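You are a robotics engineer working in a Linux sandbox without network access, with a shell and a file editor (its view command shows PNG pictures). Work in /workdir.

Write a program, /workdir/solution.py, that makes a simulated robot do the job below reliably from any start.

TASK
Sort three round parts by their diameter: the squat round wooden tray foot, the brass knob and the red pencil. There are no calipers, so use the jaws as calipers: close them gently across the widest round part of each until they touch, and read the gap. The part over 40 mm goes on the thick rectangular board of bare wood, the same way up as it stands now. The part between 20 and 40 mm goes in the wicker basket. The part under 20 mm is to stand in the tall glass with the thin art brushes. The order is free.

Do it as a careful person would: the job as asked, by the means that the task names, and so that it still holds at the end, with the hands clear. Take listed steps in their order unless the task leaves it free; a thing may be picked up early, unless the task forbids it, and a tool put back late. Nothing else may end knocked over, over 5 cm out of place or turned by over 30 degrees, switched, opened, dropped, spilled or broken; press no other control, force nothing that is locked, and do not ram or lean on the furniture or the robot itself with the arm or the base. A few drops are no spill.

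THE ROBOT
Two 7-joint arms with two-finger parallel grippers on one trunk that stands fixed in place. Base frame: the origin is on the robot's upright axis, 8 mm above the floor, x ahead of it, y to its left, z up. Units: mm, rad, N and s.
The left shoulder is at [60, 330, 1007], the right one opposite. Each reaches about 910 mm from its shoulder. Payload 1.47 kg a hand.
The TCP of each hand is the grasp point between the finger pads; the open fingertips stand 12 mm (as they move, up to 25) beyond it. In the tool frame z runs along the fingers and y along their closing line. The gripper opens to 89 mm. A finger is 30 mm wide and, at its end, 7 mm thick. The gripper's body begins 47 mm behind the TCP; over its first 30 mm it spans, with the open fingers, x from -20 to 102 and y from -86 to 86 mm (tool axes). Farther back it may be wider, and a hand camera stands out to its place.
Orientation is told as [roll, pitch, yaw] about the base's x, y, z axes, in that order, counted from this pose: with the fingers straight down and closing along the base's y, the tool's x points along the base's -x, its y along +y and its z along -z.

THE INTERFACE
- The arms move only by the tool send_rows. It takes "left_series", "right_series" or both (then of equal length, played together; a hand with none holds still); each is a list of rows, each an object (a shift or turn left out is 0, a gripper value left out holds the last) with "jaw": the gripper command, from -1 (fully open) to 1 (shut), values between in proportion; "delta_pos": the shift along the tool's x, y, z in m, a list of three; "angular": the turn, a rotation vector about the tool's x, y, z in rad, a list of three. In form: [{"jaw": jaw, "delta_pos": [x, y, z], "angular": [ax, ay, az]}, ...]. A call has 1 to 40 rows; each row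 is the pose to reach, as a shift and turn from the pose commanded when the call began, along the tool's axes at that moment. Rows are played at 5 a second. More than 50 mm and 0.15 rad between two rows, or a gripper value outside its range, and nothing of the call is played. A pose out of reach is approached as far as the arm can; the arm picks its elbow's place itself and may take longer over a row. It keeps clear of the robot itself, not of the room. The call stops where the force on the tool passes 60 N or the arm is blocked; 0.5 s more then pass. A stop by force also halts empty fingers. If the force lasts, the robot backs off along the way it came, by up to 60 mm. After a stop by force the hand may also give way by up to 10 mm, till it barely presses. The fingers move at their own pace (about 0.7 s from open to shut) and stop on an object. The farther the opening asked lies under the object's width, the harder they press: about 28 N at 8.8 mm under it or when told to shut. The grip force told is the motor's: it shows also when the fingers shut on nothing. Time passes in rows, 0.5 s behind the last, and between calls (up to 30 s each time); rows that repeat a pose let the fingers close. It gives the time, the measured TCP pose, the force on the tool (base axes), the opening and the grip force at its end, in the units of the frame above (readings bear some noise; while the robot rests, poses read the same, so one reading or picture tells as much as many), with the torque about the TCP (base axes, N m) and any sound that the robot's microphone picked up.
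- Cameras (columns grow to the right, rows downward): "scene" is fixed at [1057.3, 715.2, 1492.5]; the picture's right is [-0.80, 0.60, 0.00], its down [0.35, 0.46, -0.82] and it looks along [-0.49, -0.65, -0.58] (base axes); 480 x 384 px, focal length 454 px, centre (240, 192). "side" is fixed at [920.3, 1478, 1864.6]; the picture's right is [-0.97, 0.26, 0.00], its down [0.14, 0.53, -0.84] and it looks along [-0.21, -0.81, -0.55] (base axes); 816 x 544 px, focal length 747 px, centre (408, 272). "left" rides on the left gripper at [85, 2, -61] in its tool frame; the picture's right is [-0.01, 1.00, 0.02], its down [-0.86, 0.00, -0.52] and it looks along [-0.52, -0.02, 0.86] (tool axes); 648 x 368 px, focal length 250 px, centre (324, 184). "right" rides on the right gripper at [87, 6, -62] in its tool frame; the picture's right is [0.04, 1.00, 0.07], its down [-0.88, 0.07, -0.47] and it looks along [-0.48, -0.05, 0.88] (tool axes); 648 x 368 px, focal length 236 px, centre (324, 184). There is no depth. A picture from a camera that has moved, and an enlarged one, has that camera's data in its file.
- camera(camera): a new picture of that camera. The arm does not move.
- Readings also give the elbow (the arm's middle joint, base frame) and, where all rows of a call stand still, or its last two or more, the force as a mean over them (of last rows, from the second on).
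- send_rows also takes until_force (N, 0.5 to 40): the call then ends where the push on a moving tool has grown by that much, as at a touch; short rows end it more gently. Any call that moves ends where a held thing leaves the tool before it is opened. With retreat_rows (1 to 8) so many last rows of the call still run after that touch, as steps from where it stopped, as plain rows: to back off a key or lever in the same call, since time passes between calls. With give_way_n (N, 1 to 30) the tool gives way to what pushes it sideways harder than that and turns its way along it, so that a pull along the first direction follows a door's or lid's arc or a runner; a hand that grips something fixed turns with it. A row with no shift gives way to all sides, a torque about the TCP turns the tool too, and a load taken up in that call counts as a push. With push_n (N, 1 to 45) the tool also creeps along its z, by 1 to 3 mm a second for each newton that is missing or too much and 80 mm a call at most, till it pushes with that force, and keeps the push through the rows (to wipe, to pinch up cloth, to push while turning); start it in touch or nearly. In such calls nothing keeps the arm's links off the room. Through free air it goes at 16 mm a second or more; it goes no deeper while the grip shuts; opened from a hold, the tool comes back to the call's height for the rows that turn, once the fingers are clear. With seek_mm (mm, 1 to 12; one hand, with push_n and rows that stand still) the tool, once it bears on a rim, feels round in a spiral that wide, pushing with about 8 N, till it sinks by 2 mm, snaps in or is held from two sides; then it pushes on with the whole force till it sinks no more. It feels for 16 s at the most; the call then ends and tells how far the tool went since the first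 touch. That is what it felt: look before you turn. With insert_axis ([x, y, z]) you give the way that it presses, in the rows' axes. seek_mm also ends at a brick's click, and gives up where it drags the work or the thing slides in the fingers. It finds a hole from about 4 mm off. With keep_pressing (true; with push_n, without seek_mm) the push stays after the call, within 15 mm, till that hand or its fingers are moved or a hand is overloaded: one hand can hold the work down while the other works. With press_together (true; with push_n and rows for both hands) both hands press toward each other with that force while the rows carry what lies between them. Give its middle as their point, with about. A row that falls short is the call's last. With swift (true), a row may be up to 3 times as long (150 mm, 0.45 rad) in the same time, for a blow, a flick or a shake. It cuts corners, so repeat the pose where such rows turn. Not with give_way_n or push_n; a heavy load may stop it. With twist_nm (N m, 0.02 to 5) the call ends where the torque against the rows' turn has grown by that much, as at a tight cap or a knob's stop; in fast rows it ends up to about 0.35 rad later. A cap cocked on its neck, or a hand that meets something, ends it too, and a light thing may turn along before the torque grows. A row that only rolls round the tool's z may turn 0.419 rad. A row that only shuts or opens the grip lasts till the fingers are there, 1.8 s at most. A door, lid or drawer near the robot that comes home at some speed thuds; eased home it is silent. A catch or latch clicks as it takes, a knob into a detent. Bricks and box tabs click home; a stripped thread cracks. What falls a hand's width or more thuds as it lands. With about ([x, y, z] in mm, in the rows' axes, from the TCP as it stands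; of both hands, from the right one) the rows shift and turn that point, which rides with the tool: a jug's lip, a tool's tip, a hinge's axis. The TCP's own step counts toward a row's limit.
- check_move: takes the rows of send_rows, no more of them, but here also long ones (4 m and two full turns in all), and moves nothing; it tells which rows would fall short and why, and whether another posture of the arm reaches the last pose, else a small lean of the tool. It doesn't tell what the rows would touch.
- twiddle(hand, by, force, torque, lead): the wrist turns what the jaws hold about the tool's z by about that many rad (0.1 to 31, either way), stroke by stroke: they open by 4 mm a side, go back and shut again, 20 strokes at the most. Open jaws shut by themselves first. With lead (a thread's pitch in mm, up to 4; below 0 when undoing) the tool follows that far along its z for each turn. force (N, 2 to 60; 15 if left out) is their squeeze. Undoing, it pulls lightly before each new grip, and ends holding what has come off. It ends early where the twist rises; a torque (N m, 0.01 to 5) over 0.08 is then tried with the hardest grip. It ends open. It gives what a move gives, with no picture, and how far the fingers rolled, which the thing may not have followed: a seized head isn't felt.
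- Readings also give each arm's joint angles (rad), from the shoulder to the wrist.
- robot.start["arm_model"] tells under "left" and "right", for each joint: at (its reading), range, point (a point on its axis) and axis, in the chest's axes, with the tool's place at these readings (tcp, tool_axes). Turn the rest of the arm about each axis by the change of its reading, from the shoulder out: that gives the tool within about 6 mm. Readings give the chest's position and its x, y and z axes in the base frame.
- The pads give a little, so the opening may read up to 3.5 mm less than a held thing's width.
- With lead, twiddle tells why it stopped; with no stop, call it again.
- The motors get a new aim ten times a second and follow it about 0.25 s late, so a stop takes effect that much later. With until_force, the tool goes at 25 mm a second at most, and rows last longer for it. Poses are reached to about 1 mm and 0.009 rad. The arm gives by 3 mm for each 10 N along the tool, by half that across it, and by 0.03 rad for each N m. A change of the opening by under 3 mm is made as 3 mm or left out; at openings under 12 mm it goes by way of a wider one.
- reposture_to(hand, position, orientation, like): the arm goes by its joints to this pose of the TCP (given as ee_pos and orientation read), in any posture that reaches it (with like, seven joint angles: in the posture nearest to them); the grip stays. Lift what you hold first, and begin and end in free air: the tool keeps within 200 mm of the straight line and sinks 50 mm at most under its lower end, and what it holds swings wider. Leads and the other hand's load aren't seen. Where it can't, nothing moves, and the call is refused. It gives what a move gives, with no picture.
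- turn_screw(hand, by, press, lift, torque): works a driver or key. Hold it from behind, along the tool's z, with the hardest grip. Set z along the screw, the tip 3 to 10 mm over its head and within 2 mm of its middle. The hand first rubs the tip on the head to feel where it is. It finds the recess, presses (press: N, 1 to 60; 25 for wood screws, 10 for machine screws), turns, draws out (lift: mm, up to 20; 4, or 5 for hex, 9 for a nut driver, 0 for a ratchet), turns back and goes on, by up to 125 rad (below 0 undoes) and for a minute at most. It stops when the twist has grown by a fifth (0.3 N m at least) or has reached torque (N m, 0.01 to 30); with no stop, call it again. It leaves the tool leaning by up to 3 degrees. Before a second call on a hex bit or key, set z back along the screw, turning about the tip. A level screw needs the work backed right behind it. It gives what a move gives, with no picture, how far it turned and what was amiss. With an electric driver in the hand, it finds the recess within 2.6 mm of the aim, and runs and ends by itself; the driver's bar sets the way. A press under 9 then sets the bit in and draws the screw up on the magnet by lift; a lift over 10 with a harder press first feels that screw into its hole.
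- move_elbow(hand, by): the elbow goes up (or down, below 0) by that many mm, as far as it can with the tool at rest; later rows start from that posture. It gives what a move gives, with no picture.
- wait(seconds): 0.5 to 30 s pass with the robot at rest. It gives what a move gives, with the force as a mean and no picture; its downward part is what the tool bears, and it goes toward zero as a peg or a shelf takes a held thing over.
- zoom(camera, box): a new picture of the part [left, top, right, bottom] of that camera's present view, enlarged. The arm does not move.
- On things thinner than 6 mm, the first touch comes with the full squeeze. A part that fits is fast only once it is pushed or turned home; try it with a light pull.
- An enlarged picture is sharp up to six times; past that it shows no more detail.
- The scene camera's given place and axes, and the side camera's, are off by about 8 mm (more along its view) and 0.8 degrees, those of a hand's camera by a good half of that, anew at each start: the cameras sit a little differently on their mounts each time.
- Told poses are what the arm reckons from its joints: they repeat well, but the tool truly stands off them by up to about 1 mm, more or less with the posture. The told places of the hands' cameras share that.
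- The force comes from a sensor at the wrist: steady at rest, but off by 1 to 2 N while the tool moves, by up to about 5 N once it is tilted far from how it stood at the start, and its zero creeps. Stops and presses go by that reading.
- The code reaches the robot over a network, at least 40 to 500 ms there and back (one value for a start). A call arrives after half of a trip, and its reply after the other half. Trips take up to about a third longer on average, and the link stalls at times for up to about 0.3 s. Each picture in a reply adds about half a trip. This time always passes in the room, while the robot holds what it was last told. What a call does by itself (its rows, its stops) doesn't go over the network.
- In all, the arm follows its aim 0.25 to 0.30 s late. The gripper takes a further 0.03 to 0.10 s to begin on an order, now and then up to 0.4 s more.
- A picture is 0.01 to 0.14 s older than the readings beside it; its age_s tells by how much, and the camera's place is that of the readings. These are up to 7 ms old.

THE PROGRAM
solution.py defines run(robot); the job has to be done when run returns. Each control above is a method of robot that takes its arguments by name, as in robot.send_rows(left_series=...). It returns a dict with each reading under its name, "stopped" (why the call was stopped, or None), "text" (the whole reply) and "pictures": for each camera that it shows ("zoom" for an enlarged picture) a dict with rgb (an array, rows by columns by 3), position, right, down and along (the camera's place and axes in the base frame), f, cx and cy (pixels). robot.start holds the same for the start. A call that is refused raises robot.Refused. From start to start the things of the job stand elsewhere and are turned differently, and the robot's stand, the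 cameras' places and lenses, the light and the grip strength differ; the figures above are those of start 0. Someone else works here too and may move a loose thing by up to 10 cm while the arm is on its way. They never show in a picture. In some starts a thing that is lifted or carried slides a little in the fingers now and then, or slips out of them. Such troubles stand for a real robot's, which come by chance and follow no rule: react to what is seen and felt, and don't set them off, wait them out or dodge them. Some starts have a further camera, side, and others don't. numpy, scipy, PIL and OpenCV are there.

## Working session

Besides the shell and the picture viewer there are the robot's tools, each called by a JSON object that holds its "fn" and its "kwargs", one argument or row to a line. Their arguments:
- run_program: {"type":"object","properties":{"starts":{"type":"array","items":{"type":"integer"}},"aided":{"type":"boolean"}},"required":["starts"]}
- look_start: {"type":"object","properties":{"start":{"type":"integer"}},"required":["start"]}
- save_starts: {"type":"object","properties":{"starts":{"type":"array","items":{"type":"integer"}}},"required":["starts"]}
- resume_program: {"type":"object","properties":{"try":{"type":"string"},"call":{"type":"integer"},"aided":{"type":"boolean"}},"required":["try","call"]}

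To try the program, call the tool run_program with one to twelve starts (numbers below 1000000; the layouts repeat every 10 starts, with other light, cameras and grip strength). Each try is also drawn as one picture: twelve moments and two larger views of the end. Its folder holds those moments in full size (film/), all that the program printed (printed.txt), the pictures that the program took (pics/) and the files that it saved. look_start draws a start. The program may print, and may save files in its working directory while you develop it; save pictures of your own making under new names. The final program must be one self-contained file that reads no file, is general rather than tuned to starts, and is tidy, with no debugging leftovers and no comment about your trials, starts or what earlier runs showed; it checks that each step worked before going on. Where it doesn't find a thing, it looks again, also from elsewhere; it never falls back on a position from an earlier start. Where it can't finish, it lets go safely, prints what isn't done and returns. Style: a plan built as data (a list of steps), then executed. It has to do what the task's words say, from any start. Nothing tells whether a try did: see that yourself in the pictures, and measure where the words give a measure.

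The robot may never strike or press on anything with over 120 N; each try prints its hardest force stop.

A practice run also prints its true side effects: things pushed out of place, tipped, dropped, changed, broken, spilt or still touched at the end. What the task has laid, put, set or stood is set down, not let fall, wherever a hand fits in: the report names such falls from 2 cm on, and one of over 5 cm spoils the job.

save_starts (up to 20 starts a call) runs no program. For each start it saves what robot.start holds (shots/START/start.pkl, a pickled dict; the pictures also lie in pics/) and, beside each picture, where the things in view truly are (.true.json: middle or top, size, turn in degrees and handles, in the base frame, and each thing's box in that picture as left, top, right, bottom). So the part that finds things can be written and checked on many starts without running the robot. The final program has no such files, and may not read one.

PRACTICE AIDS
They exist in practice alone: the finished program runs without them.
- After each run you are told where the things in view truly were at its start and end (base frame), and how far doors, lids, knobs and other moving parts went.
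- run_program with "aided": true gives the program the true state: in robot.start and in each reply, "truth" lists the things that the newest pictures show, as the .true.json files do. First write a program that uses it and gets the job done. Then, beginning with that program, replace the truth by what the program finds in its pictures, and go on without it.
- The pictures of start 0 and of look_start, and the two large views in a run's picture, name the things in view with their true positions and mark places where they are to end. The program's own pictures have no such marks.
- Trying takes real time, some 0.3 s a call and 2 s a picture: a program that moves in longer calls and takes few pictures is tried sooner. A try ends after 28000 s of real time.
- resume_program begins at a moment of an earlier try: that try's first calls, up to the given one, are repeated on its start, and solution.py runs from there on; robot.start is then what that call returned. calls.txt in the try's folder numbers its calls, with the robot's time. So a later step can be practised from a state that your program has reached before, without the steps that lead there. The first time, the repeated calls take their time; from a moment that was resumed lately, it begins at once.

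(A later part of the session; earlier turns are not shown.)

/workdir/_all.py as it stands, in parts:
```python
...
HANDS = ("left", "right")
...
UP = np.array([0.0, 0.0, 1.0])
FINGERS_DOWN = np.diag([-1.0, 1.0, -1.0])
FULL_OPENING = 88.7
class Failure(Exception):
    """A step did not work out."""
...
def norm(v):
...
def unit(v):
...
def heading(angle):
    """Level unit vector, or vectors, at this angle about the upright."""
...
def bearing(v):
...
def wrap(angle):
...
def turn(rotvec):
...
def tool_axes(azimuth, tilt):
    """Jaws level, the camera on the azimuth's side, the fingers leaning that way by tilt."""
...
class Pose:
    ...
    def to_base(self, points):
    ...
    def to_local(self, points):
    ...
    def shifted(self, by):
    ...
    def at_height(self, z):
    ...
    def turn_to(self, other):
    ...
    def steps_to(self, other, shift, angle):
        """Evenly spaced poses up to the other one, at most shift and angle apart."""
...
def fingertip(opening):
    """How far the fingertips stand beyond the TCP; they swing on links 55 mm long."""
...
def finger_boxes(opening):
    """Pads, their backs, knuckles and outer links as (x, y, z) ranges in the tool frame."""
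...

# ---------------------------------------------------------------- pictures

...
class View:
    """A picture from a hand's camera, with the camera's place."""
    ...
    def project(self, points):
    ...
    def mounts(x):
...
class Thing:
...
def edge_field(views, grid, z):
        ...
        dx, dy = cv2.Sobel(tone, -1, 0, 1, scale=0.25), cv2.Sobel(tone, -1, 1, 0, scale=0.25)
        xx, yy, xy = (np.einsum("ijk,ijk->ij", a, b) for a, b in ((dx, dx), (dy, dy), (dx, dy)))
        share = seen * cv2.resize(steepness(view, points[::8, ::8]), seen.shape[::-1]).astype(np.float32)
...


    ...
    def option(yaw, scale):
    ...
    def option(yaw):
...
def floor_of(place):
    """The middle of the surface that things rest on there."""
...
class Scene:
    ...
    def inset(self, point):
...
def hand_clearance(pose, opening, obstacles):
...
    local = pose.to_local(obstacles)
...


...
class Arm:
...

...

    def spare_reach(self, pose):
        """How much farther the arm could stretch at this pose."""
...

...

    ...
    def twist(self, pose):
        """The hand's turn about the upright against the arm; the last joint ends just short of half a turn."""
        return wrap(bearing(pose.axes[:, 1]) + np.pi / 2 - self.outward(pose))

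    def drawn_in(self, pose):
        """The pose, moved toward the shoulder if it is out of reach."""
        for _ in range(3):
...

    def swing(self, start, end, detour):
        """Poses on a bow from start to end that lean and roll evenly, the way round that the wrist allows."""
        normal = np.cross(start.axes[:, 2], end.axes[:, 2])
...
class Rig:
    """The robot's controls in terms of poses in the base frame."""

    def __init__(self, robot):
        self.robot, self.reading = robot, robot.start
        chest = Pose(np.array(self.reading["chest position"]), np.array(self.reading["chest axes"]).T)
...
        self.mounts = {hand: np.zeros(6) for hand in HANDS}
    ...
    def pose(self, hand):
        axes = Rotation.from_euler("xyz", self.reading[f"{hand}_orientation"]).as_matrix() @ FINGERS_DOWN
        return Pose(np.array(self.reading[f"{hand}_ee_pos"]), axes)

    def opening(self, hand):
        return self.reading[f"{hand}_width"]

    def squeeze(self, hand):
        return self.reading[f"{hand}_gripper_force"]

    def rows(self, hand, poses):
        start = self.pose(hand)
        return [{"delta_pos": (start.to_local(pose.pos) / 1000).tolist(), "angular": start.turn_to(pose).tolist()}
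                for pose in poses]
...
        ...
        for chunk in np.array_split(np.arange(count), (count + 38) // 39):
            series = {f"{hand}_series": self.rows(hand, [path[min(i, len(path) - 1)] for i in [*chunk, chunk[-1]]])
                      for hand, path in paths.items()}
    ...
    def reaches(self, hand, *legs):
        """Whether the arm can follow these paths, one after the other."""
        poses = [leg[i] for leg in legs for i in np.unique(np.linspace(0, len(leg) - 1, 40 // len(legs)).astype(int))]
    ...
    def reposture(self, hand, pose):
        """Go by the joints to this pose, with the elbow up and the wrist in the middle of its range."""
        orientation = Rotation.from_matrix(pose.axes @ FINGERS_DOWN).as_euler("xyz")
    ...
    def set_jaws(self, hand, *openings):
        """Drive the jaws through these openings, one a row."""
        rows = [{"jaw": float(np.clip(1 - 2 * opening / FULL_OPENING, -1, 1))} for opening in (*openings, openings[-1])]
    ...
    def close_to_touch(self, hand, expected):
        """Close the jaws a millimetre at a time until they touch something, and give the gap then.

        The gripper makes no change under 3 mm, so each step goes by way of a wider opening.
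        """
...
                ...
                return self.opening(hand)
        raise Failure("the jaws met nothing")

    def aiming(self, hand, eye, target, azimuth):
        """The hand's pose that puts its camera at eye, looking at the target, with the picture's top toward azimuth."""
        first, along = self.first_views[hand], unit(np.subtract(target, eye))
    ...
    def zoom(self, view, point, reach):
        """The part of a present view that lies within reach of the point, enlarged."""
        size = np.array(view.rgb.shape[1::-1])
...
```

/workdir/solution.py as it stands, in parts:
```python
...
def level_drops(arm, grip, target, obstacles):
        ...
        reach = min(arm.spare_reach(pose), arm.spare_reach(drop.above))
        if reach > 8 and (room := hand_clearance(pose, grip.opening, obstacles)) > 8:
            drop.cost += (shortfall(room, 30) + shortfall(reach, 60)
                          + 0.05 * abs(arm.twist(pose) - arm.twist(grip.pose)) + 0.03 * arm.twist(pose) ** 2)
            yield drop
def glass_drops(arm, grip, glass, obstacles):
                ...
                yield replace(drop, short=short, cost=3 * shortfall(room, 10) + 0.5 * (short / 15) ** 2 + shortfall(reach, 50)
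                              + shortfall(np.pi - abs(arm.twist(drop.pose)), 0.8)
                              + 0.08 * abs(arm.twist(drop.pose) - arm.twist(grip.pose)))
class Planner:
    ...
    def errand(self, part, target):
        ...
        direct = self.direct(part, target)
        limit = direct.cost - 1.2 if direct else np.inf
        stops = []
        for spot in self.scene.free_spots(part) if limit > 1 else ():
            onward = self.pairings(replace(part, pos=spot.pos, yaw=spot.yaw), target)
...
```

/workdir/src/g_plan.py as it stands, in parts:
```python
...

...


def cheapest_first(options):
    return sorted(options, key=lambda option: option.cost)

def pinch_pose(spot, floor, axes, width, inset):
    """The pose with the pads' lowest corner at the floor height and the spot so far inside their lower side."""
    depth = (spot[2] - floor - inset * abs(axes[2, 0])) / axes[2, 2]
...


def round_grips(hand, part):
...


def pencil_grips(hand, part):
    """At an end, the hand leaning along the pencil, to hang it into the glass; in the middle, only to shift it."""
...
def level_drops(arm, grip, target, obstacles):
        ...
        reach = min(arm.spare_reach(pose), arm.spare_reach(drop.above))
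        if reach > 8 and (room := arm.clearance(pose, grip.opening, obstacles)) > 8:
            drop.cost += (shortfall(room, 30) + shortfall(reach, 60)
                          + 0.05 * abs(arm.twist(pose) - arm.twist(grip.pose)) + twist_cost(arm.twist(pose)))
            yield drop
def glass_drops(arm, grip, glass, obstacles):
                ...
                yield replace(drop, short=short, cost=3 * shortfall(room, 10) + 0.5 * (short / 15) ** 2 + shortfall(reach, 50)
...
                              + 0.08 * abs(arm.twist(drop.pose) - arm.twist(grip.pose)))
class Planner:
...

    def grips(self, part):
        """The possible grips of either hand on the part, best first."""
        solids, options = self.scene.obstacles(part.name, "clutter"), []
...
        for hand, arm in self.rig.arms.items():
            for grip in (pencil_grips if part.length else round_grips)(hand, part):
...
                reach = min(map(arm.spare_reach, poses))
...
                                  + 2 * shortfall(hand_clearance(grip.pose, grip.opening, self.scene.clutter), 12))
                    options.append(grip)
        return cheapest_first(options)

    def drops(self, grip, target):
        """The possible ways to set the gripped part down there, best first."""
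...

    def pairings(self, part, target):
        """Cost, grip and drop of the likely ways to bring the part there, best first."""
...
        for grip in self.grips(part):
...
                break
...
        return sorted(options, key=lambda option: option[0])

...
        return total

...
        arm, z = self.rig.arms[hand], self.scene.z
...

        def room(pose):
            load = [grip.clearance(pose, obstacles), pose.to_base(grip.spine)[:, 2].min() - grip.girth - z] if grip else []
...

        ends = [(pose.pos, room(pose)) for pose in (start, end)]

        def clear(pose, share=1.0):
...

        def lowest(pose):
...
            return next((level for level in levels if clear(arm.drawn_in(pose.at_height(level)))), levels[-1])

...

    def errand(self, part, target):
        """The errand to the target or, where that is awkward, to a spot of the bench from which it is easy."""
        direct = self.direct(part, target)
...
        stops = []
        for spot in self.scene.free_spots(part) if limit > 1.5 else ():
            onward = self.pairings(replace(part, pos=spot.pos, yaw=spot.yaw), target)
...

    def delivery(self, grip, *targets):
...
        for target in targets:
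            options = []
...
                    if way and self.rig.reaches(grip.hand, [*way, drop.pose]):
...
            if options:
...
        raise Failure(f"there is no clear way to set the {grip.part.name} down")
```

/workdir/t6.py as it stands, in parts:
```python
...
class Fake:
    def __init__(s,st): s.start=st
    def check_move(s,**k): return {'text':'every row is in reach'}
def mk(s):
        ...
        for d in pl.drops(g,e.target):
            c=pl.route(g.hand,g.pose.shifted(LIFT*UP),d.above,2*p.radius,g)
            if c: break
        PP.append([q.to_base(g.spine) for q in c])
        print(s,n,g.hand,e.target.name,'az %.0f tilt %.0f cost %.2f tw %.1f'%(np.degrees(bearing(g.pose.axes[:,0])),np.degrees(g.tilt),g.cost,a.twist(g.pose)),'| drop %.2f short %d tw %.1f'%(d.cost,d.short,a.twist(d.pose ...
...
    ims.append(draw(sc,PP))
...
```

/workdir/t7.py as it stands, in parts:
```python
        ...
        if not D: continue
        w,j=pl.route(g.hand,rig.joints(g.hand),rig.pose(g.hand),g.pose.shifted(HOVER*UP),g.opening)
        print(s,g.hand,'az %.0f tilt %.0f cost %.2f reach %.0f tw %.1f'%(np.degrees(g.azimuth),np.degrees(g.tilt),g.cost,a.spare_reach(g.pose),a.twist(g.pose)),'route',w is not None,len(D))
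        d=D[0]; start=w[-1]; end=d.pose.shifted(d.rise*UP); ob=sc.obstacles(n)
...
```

```bash
cd /workdir; cat > src/f_robot.py <<'E'
# ---------------------------------------------------------------- the robot

HAND_BOXES = [((-25, 31), (-51, 51), (-85, -47)), ((-38, 38), (-51, 51), (-185, -85)),  # body
              ((-57, -30), (-17, 17), (-121, -80)),  # box on its back
              ((30, 115), (-25, 25), (-130, -47))]  # camera and bracket
UPPER_ARM, FOREARM, WRIST_OFFSET, WRIST_BEHIND_TCP, LINK_RADIUS = 298.0, 351.0, 76.0, 247.0, 52.0


def segment_distance(points, a, b):
    share = np.clip((points - a) @ (b - a) / max((b - a) @ (b - a), 1e-9), 0, 1)
    return norm(points - a - share[:, None] * (b - a))


def hand_clearance(pose, opening, obstacles):
    """Distance from the hand to the nearest obstacle, up to 40 mm."""
    local = pose.to_local(obstacles)
    local = local[(abs(local - (30, 0, -80)) < (125, 126, 145)).all(1)]
    boxes = np.array(finger_boxes(opening) + HAND_BOXES)
    outside = np.maximum(abs(local[:, None] - boxes.mean(2)) - np.ptp(boxes, axis=2) / 2, 0)
    return np.sqrt(np.einsum("ijk,ijk->ij", outside, outside).min(initial=1600))


@dataclass
class Arm:
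    """The reach and bulk of one arm with its elbow up."""
    shoulder: np.ndarray

    def wrist(self, pose):
        return pose.to_base(WRIST_OFFSET * unit(pose.to_local(self.shoulder) * [1, 1, 0]) - WRIST_BEHIND_TCP * UP)

    def spare_reach(self, pose):
        """How much farther the arm could stretch at this pose."""
        return UPPER_ARM + FOREARM - norm(self.wrist(pose) - self.shoulder)

    def clearance(self, pose, opening, obstacles):
        """Distance from the hand, the wrist and the forearm to the nearest obstacle, up to 40 mm."""
        wrist = self.wrist(pose)
        back, span = unit(self.shoulder - wrist), norm(self.shoulder - wrist)
        along = np.clip((span ** 2 + FOREARM ** 2 - UPPER_ARM ** 2) / (2 * span * FOREARM), -1, 1)
        elbow = wrist + FOREARM * (along * back + np.sqrt(1 - along ** 2) * unit(UP - back[2] * back))
        joints = np.array([*pose.to_base([-190 * UP, -WRIST_BEHIND_TCP * UP]), wrist, elbow])
        tall = obstacles[obstacles[:, 2] > joints[:, 2].min() - LINK_RADIUS - 40]
        links = min(segment_distance(tall, *link).min(initial=np.inf) for link in itertools.pairwise(joints))
        return min(links - LINK_RADIUS, hand_clearance(pose, opening, obstacles))

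    def outward(self, pose):
        return bearing(self.wrist(pose) - self.shoulder)

    def twist(self, pose):
        """The hand's turn about the upright against the arm; the last joint ends just short of half a turn."""
        return wrap(bearing(pose.axes[:, 1]) + np.pi / 2 - self.outward(pose))

    def drawn_in(self, pose):
        """The pose, moved toward the shoulder if it is out of reach."""
        for _ in range(3):
            if (lack := 12 - self.spare_reach(pose)) < 1:
                break
            pose = pose.shifted(-lack * heading(self.outward(pose)))
        return pose

    def swing(self, start, end, detour):
        """Poses on a bow from start to end that lean and roll evenly, the way round that the wrist allows."""
        normal = np.cross(start.axes[:, 2], end.axes[:, 2])
        lean = unit(normal) * np.arctan2(norm(normal), start.axes[:, 2] @ end.axes[:, 2])
        rough = self.outward(start) + self.twist(start) - self.outward(end) - self.twist(end)
        roll = rough + wrap(start.turn_to(Pose(end.pos, turn(-lean) @ end.axes))[2] - rough)
        way = end.pos - start.pos
        bow = 4 * detour * unit(np.cross(UP, way))
        count = 3 + int(max(np.hypot(norm(way[:2]), 2.3 * detour) / 30, abs(roll) / 0.2))
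        return [Pose(start.pos + share * way + share * (1 - share) * bow,
                     turn(share * lean) @ start.axes @ turn(share * roll * UP)) for share in np.linspace(0, 1, count)]


def densify(start, path, shift, angle=0.13):
    return [pose for a, b in itertools.pairwise([start, *path]) for pose in a.steps_to(b, shift, angle)]


def evenly(start, path, shift, angle=0.13):
    """The path in even steps of at most shift and angle."""
    poses = [start, *densify(start, path, shift / 8, angle / 8)]
    lengths = np.cumsum([max(norm(b.pos - a.pos) / shift, norm(a.turn_to(b)) / angle) for a, b in itertools.pairwise(poses)])
    marks = np.linspace(0, lengths[-1], int(lengths[-1] / 0.9) + 2)[1:]
    return [poses[1 + abs(lengths - mark).argmin()] for mark in marks]


class Rig:
    """The robot's controls in terms of poses in the base frame."""

    def __init__(self, robot):
        self.robot, self.reading = robot, robot.start
        chest = Pose(np.array(self.reading["chest position"]), np.array(self.reading["chest axes"]).T)
        self.arms = {hand: Arm(chest.to_base(self.reading["arm_model"][hand]["point"][0])) for hand in HANDS}
        self.mounts = {hand: np.zeros(6) for hand in HANDS}
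        self.first_views = {hand: self.view(hand, self.reading["pictures"][hand]) for hand in HANDS}

    def pose(self, hand):
        axes = Rotation.from_euler("xyz", self.reading[f"{hand}_orientation"]).as_matrix() @ FINGERS_DOWN
        return Pose(np.array(self.reading[f"{hand}_ee_pos"]), axes)

    def opening(self, hand):
        return self.reading[f"{hand}_width"]

    def squeeze(self, hand):
        return self.reading[f"{hand}_gripper_force"]

    def rows(self, hand, poses):
        start = self.pose(hand)
        return [{"delta_pos": (start.to_local(pose.pos) / 1000).tolist(), "angular": start.turn_to(pose).tolist()}
                for pose in poses]

    def move(self, paths, shift=42.0, **options):
        """Take each named hand along its path, so far a row; gives the reason if the robot stopped on the way."""
        paths = {hand: evenly(self.pose(hand), path, shift) for hand, path in paths.items()}
        count = max(map(len, paths.values()))
        for chunk in np.array_split(np.arange(count), (count + 38) // 39):
            series = {f"{hand}_series": self.rows(hand, [path[min(i, len(path) - 1)] for i in [*chunk, chunk[-1]]])
                      for hand, path in paths.items()}
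            self.reading = self.robot.send_rows(**series, **options)
            if self.reading["stopped"]:
                return self.reading["stopped"]
        return None

    def reaches(self, hand, *legs):
        """Whether the arm can follow these paths, one after the other."""
        poses = [leg[i] for leg in legs for i in np.unique(np.linspace(0, len(leg) - 1, 40 // len(legs)).astype(int))]
        return "every row is in reach" in self.robot.check_move(**{f"{hand}_series": self.rows(hand, poses)})["text"]

    def reposture(self, hand, pose):
        """Go by the joints to this pose, with the elbow up and the wrist in the middle of its range."""
        orientation = Rotation.from_matrix(pose.axes @ FINGERS_DOWN).as_euler("xyz")
        self.reading = self.robot.reposture_to(hand=hand, position=pose.pos.tolist(), orientation=orientation.tolist(),
                                               like=[0, -0.6, 0, 1.7, 0, 1, 0])

    def set_jaws(self, hand, *openings):
        """Drive the jaws through these openings, one a row."""
        rows = [{"jaw": float(np.clip(1 - 2 * opening / FULL_OPENING, -1, 1))} for opening in (*openings, openings[-1])]
        self.reading = self.robot.send_rows(**{f"{hand}_series": rows})
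        if self.reading["stopped"]:
            self.reading = self.robot.send_rows(**{f"{hand}_series": rows[-2:]})

    def close_to_touch(self, hand, expected):
        """Close the jaws a millimetre at a time until they touch something, and give the gap then.

        The gripper makes no change under 3 mm, so each step goes by way of a wider opening.
        """
        for asked in np.arange(min(self.opening(hand) - 4, 1.15 * expected + 3), max(0.8 * expected - 3, 2), -1.0):
            self.set_jaws(hand, asked + 4.5, asked)
            if self.squeeze(hand) > 0.9 and self.opening(hand) > max(asked, 2):
                return self.opening(hand)
        raise Failure("the jaws met nothing")

    def aiming(self, hand, eye, target, azimuth):
        """The hand's pose that puts its camera at eye, looking at the target, with the picture's top toward azimuth."""
        first, along = self.first_views[hand], unit(np.subtract(target, eye))
        right = unit(np.cross(along, heading(azimuth)))
        axes = np.c_[right, np.cross(along, right), along] @ first.told.axes.T @ first.tool.axes
        return Pose(eye - axes @ first.tool.to_local(first.told.pos), axes)

    def view(self, hand, picture):
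        return View(picture, hand, self.pose(hand), self.opening(hand), self.mounts[hand])

    def look(self, hand):
        return self.view(hand, self.robot.camera(camera=hand)["pictures"][hand])

    def zoom(self, view, point, reach):
        """The part of a present view that lies within reach of the point, enlarged."""
        size = np.array(view.rgb.shape[1::-1])
        share = np.clip(2 * reach * view.f / max(view.eye.to_local(point)[2], 1) / size[1], 1 / 6, 1)
        corner = np.clip(view.project(point) - share * size / 2, 0, (1 - share) * size)
        box = np.r_[corner, corner + share * size].astype(int).tolist()
        return self.view(view.hand, self.robot.zoom(camera=view.hand, box=box)["pictures"]["zoom"])


E
python - <<'E'
g=open('src/g_plan.py').read()
a=g.index('def pinch_pose'); b=g.index('def pencil_grips')
g=g[:a]+'''def pinch_pose(spot, floor, axes, width, inset):
    """The pose with the pads' lowest corner at the floor height and the spot so far inside their lower side."""
    depth = (spot[2] - floor - inset * abs(axes[2, 0])) / axes[2, 2]
    return Pose(spot - axes @ (np.sign(axes[2, 0]) * (inset - 16), 0, fingertip(width) + depth), axes)


def round_grips(hand, part):
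    """Level jaws across the widest part, from all sides; leaning the hand adds reach or keeps it off tall things."""
    widest, centre, width = part.top - 0.55 * part.radius * UP, (part.pos + part.top) / 2, 2 * part.radius
    for tilt, azimuth in itertools.product(np.radians([-24, -12, 0, 12, 22, 32, 42, 55]), np.radians(np.arange(0, 360, 15))):
        pose = pinch_pose(widest, part.pos[2] + 2, tool_axes(azimuth, tilt), width, max(16 - 12 * abs(tilt), 8.5))
        half = max(part.radius - part.height / 2, 1) * heading(azimuth)
        yield Grip(hand, part, pose, tilt, width + 18, 2, pose.to_local([centre + half, centre - half]), 1.5 * tilt ** 2)


'''+g[b:]
g=g.replace("(room := hand_clearance(pose, grip.opening, obstacles)) > 8","(room := arm.clearance(pose, grip.opening, obstacles)) > 8")
a=g.index('    def grips(self'); b=g.index('    def drops(self')
g=g[:a]+'''    def grips(self, part):
        """The possible grips of either hand on the part, best first."""
        solids, options = self.scene.obstacles(part.name, "clutter"), []
        solids = solids[(solids[:, 2] > part.pos[2] + 3) & (norm(solids - part.pos) < 450)]
        for hand, arm in self.rig.arms.items():
            for grip in (pencil_grips if part.length else round_grips)(hand, part):
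                poses = (grip.pose, grip.pose.shifted(HOVER * UP))
                reach = min(map(arm.spare_reach, poses))
                if reach > 8 and (room := min(arm.clearance(pose, grip.opening, solids) for pose in poses)) > 3:
                    grip.cost += (3 * shortfall(room, 25) + shortfall(reach, 50) + twist_cost(arm.twist(grip.pose))
                                  + 2 * shortfall(hand_clearance(grip.pose, grip.opening, self.scene.clutter), 12))
                    options.append(grip)
        return cheapest_first(options)

'''+g[b:]
g=g.replace('''def cheapest_first''','''def twist_cost(twist):
    return 0.03 * twist ** 2 + 1.5 * shortfall(np.pi - abs(twist), 0.7)


def cheapest_first''')
g=g.replace('''+ 0.03 * arm.twist(pose) ** 2)''','''+ twist_cost(arm.twist(pose)))''').replace("+ shortfall(np.pi - abs(arm.twist(drop.pose)), 0.8)","+ twist_cost(arm.twist(drop.pose))")
a=g.index('    def pairings('); b=g.index('    def errand(')
g=g[:a]+'''    def pairings(self, part, target):
        """Cost, grip and drop of the likely ways to bring the part there, best first."""
        options, hopeless = [], set()
        for grip in self.grips(part):
            if len(options) > 45 and grip.cost > min(option[0] for option in options):
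                break
            if (grip.hand, grip.tilt) not in hopeless:
                drops = self.drops(grip, target)
                options += [(grip.cost + drop.cost, grip, drop) for drop in drops[:12:4]]
                if not drops and not part.length:
                    hopeless.add((grip.hand, grip.tilt))
        return sorted(options, key=lambda option: option[0])

    def risk(self, poses, grip):
        """Long ways cost more, and so do those from which a part would fall far, off the bench or onto other things."""
        total, obstacles = 0.005 * len(poses), self.scene.obstacles(grip and grip.part.name)[::3, :2]
        for spine in (pose.to_base(grip.spine) for pose in poses if grip):
            scatter = 15 + 0.35 * (spine[:, 2].mean() - self.scene.z)
            edge, other = self.scene.inset(spine.mean(0)), segment_distance(obstacles, *spine[:, :2]).min()
            total += scatter / 5000 + 0.1 * shortfall(edge, 2 * scatter) + 0.02 * shortfall(other, 2 * scatter)
        return total

    def route(self, hand, start, end, opening, grip=None):
        """The least risky clear way between two poses, or None: high up for an empty hand, low with a load."""
        arm, z = self.rig.arms[hand], self.scene.z
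        obstacles = self.scene.obstacles(grip and grip.part.name)

        def room(pose):
            load = [grip.clearance(pose, obstacles), pose.to_base(grip.spine)[:, 2].min() - grip.girth - z] if grip else []
            return min([arm.clearance(pose, opening, obstacles), *load])

        ends = [(pose.pos, room(pose)) for pose in (start, end)]

        def clear(pose, share=1.0):
            wanted = min(share * MARGIN, *(min(free, 0.6 * free) - 1 + 0.04 * norm(pose.pos - pos) for pos, free in ends))
            return room(pose) >= wanted

        def lowest(pose):
            levels = z + (60 if grip else 310) + np.array([0, 20, 45, 80, 120, 170, 230, 300, 370, 440])
            return next((level for level in levels if clear(arm.drawn_in(pose.at_height(level)))), levels[-1])

        def arches(detour):
            """Over the obstacles with ramps, and over them all at one height."""
            stations = arm.swing(start, end, detour)
            needs = ndimage.maximum_filter1d([start.pos[2], *map(lowest, stations[1:-1]), end.pos[2]], 3)
            index = np.arange(len(needs))
            ramps = (needs - 45 * abs(index - index[:, None])).max(1)
            ramps = np.minimum(np.maximum.accumulate(ramps), np.maximum.accumulate(ramps[::-1])[::-1])
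            for heights in (ramps, np.full_like(needs, needs.max())):
                path = [pose.at_height(height) for pose, height in zip(stations, heights)] + [end]
                yield [*map(arm.drawn_in, densify(start, path, 32, 0.21)[:-1]), end]

        paths = [path for detour in (0, 50, -50, 110, -110, 170, -170)[:7 if grip else 3] for path in arches(detour)]
        return next((path for path in sorted(paths, key=lambda path: self.risk(path, grip))
                     if all(clear(pose, 0.7) for pose in densify(start, path, 17))), None)

    def way_to(self, hand, end, opening=None, grip=None):
        """A clear way from where the hand is, or None."""
        return self.route(hand, self.rig.pose(hand), end, opening or self.rig.opening(hand), grip)

    def direct(self, part, target):
        """The best errand that brings the part there in one go, or None."""
        errands = []
        for cost, grip, drop in self.pairings(part, target)[:45]:
            if len(errands) == 3 or any(errand.cost < cost for errand in errands):
                break
            if any(errand.grip.hand == grip.hand and norm(errand.grip.pose.turn_to(grip.pose)) < 0.6 for errand in errands):
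                continue
            onward = self.route(grip.hand, grip.pose.shifted(LIFT * UP), drop.above, 2 * part.radius, grip)
            way = onward and self.way_to(grip.hand, grip.pose.shifted(HOVER * UP), grip.opening)
            if way and self.rig.reaches(grip.hand, [*way, grip.pose], [*onward, drop.pose]):
                errands.append(Errand(grip, way, target, cost + 0.5 * self.risk(onward, grip)))
        return min(errands, key=lambda errand: errand.cost, default=None)

'''+g[b:]
g=g.replace("limit = direct.cost - 1.2 if direct else np.inf","limit = direct.cost - 1.5 if direct else np.inf").replace("if limit > 1 else ()","if limit > 1.5 else ()")
a=g.index('    def delivery(')
g=g[:a]+'''    def delivery(self, grip, *targets):
        """The best drop at the first of the targets that the held part can be brought to, and the way to above it."""
        for target in targets:
            options = []
            for drop in self.drops(grip, target)[:30]:
                if len(options) < 3 and all(norm(drop.pose.turn_to(other.pose)) > 0.45 for other, _ in options):
                    way = self.way_to(grip.hand, drop.above, grip=grip)
                    if way and self.rig.reaches(grip.hand, [*way, drop.pose]):
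                        options.append((drop, way))
            if options:
                return min(options, key=lambda option: option[0].cost + 0.5 * self.risk(option[1], grip))
        raise Failure(f"there is no clear way to set the {grip.part.name} down")


'''
open('src/g_plan.py','w').write(g)
t=open('t6.py').read()
t=t.replace("        q=rig.arms[h].trace(q,[P]*10,np.zeros((1,3)))\n","")
t=t.replace("        w,j=pl.route(g.hand,rig.joints(g.hand),rig.pose(g.hand),g.pose.shifted(HOVER*UP),g.opening)\n","")
t=t.replace("pl.route(g.hand,j,g.pose.shifted(LIFT*UP),d.above,2*p.radius,g)[0]","pl.route(g.hand,g.pose.shifted(LIFT*UP),d.above,2*p.radius,g)")
t=t.replace("'%.1fs'%t1)","'total %.2f risk %.2f'%(e.cost,pl.risk(c,g)),'%.1fs'%t1)\n        if e.target.name!='bench': sc.things[n]=replace(p,pos=floor_of(tg))")
open('t6.py','w').write(t)
E
python t6.py foot,knob,pencil
```

```text
0 foot left board az 90 tilt -24 cost 0.34 tw 1.6 | drop 0.25 short 0 tw 2.5 hmax 80 total 0.69 risk 0.20 1.2s
0 knob right basket az 60 tilt 22 cost 0.22 tw 0.4 | drop 0.05 short 0 tw 0.2 hmax 180 total 0.68 risk 0.80 1.6s
0 pencil left glass az 94 tilt 43 cost 0.13 tw 2.0 | drop 0.74 short 16 tw 1.9 hmax 326 total 1.13 risk 0.53 0.5s
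1 foot left board az -90 tilt 32 cost 0.53 tw -1.2 | drop 0.13 short 0 tw 0.0 hmax 80 total 0.79 risk 0.27 1.3s
1 knob right basket az 30 tilt 12 cost 0.07 tw -0.2 | drop 0.06 short 0 tw -0.1 hmax 230 total 0.51 risk 0.78 2.3s
1 pencil left glass az -85 tilt 50 cost 0.39 tw -1.6 | drop 1.07 short 11 tw 2.5 hmax 360 total 1.96 risk 0.99 0.5s
2 foot right board az 60 tilt 42 cost 0.82 tw 0.7 | drop 0.34 short 0 tw 0.9 hmax 80 total 1.31 risk 0.30 2.2s
2 knob right basket az 60 tilt 22 cost 0.23 tw 0.4 | drop 0.02 short 0 tw 0.3 hmax 180 total 0.52 risk 0.56 1.6s
2 pencil left glass az -1 tilt 50 cost 0.06 tw 0.2 | drop 0.62 short 11 tw -1.6 hmax 430 total 1.38 risk 1.39 1.4s
3 foot left board az -15 tilt 32 cost 0.48 tw 0.2 | drop 0.40 short 0 tw 1.0 hmax 80 total 1.10 risk 0.43 2.1s
3 knob right basket az 30 tilt 12 cost 0.07 tw -0.0 | drop 0.11 short 0 tw -0.0 hmax 180 total 0.39 risk 0.43 1.1s
3 pencil left glass az -71 tilt 50 cost 0.31 tw -1.8 | drop 0.79 short 16 tw -1.6 hmax 430 total 1.71 risk 1.24 0.6s
4 foot left board az 0 tilt 12 cost 0.08 tw 0.6 | drop 0.04 short 0 tw 0.3 hmax 80 total 0.26 risk 0.29 1.2s
4 knob right basket az 45 tilt 22 cost 0.22 tw -0.0 | drop 0.05 short 0 tw 0.0 hmax 230 total 0.68 risk 0.82 2.2s
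4 pencil left glass az -14 tilt 43 cost 0.01 tw -0.4 | drop 0.92 short 16 tw 2.0 hmax 360 total 1.33 risk 0.80 0.5s
5 foot left board az -30 tilt 22 cost 0.22 tw 0.0 | drop 0.01 short 0 tw 0.1 hmax 80 total 0.37 risk 0.28 0.8s
5 knob right basket az 45 tilt 22 cost 0.22 tw -0.0 | drop 0.03 short 0 tw -0.0 hmax 180 total 0.56 risk 0.63 2.4s
5 pencil right glass az 26 tilt 43 cost 0.01 tw -0.5 | drop 0.79 short 16 tw 1.3 hmax 338 total 1.20 risk 0.80 0.9s
6 foot left board az -15 tilt 32 cost 0.47 tw 0.0 | drop 0.10 short 0 tw -0.1 hmax 80 total 0.70 risk 0.27 1.1s
6 knob left bench az -105 tilt 22 cost 0.30 tw -1.6 | drop 0.19 short 0 tw -0.0 hmax 140 total 0.63 risk 0.29 4.3s
6 pencil left glass az 12 tilt 50 cost 0.21 tw 0.2 | drop 0.91 short 16 tw 1.7 hmax 360 total 1.81 risk 1.38 0.5s
7 foot left board az -15 tilt 12 cost 0.07 tw 0.1 | drop 0.02 short 0 tw -0.0 hmax 80 total 0.20 risk 0.22 0.8s
7 knob right basket az 90 tilt 12 cost 0.08 tw 0.8 | drop 0.02 short 0 tw 0.6 hmax 290 total 0.64 risk 1.07 2.3s
7 pencil right glass az 82 tilt 35 cost 1.40 tw 0.8 | drop 1.04 short 16 tw -1.7 hmax 341 total 2.90 risk 0.94 0.9s
8 foot left board az -60 tilt 22 cost 0.24 tw -0.7 | drop 0.02 short 0 tw -0.6 hmax 80 total 0.38 risk 0.25 0.6s
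8 knob right basket az 45 tilt 12 cost 0.09 tw -0.0 | drop 0.03 short 0 tw 0.1 hmax 180 total 0.51 risk 0.77 2.2s
8 pencil right glass az -11 tilt 50 cost 0.36 tw -1.3 | drop 0.51 short 11 tw -1.6 hmax 365 total 1.43 risk 1.10 0.7s
9 foot left board az -15 tilt 42 cost 0.96 tw 0.2 | drop 0.09 short 0 tw -0.0 hmax 80 total 1.15 risk 0.19 0.6s
9 knob right basket az 45 tilt 22 cost 0.33 tw 0.1 | drop 0.00 short 0 tw 0.1 hmax 230 total 0.97 risk 1.28 1.5s
9 pencil left glass az 0 tilt 43 cost 0.01 tw 0.1 | drop 0.91 short 16 tw 2.3 hmax 360 total 1.28 risk 0.72 0.4s
```

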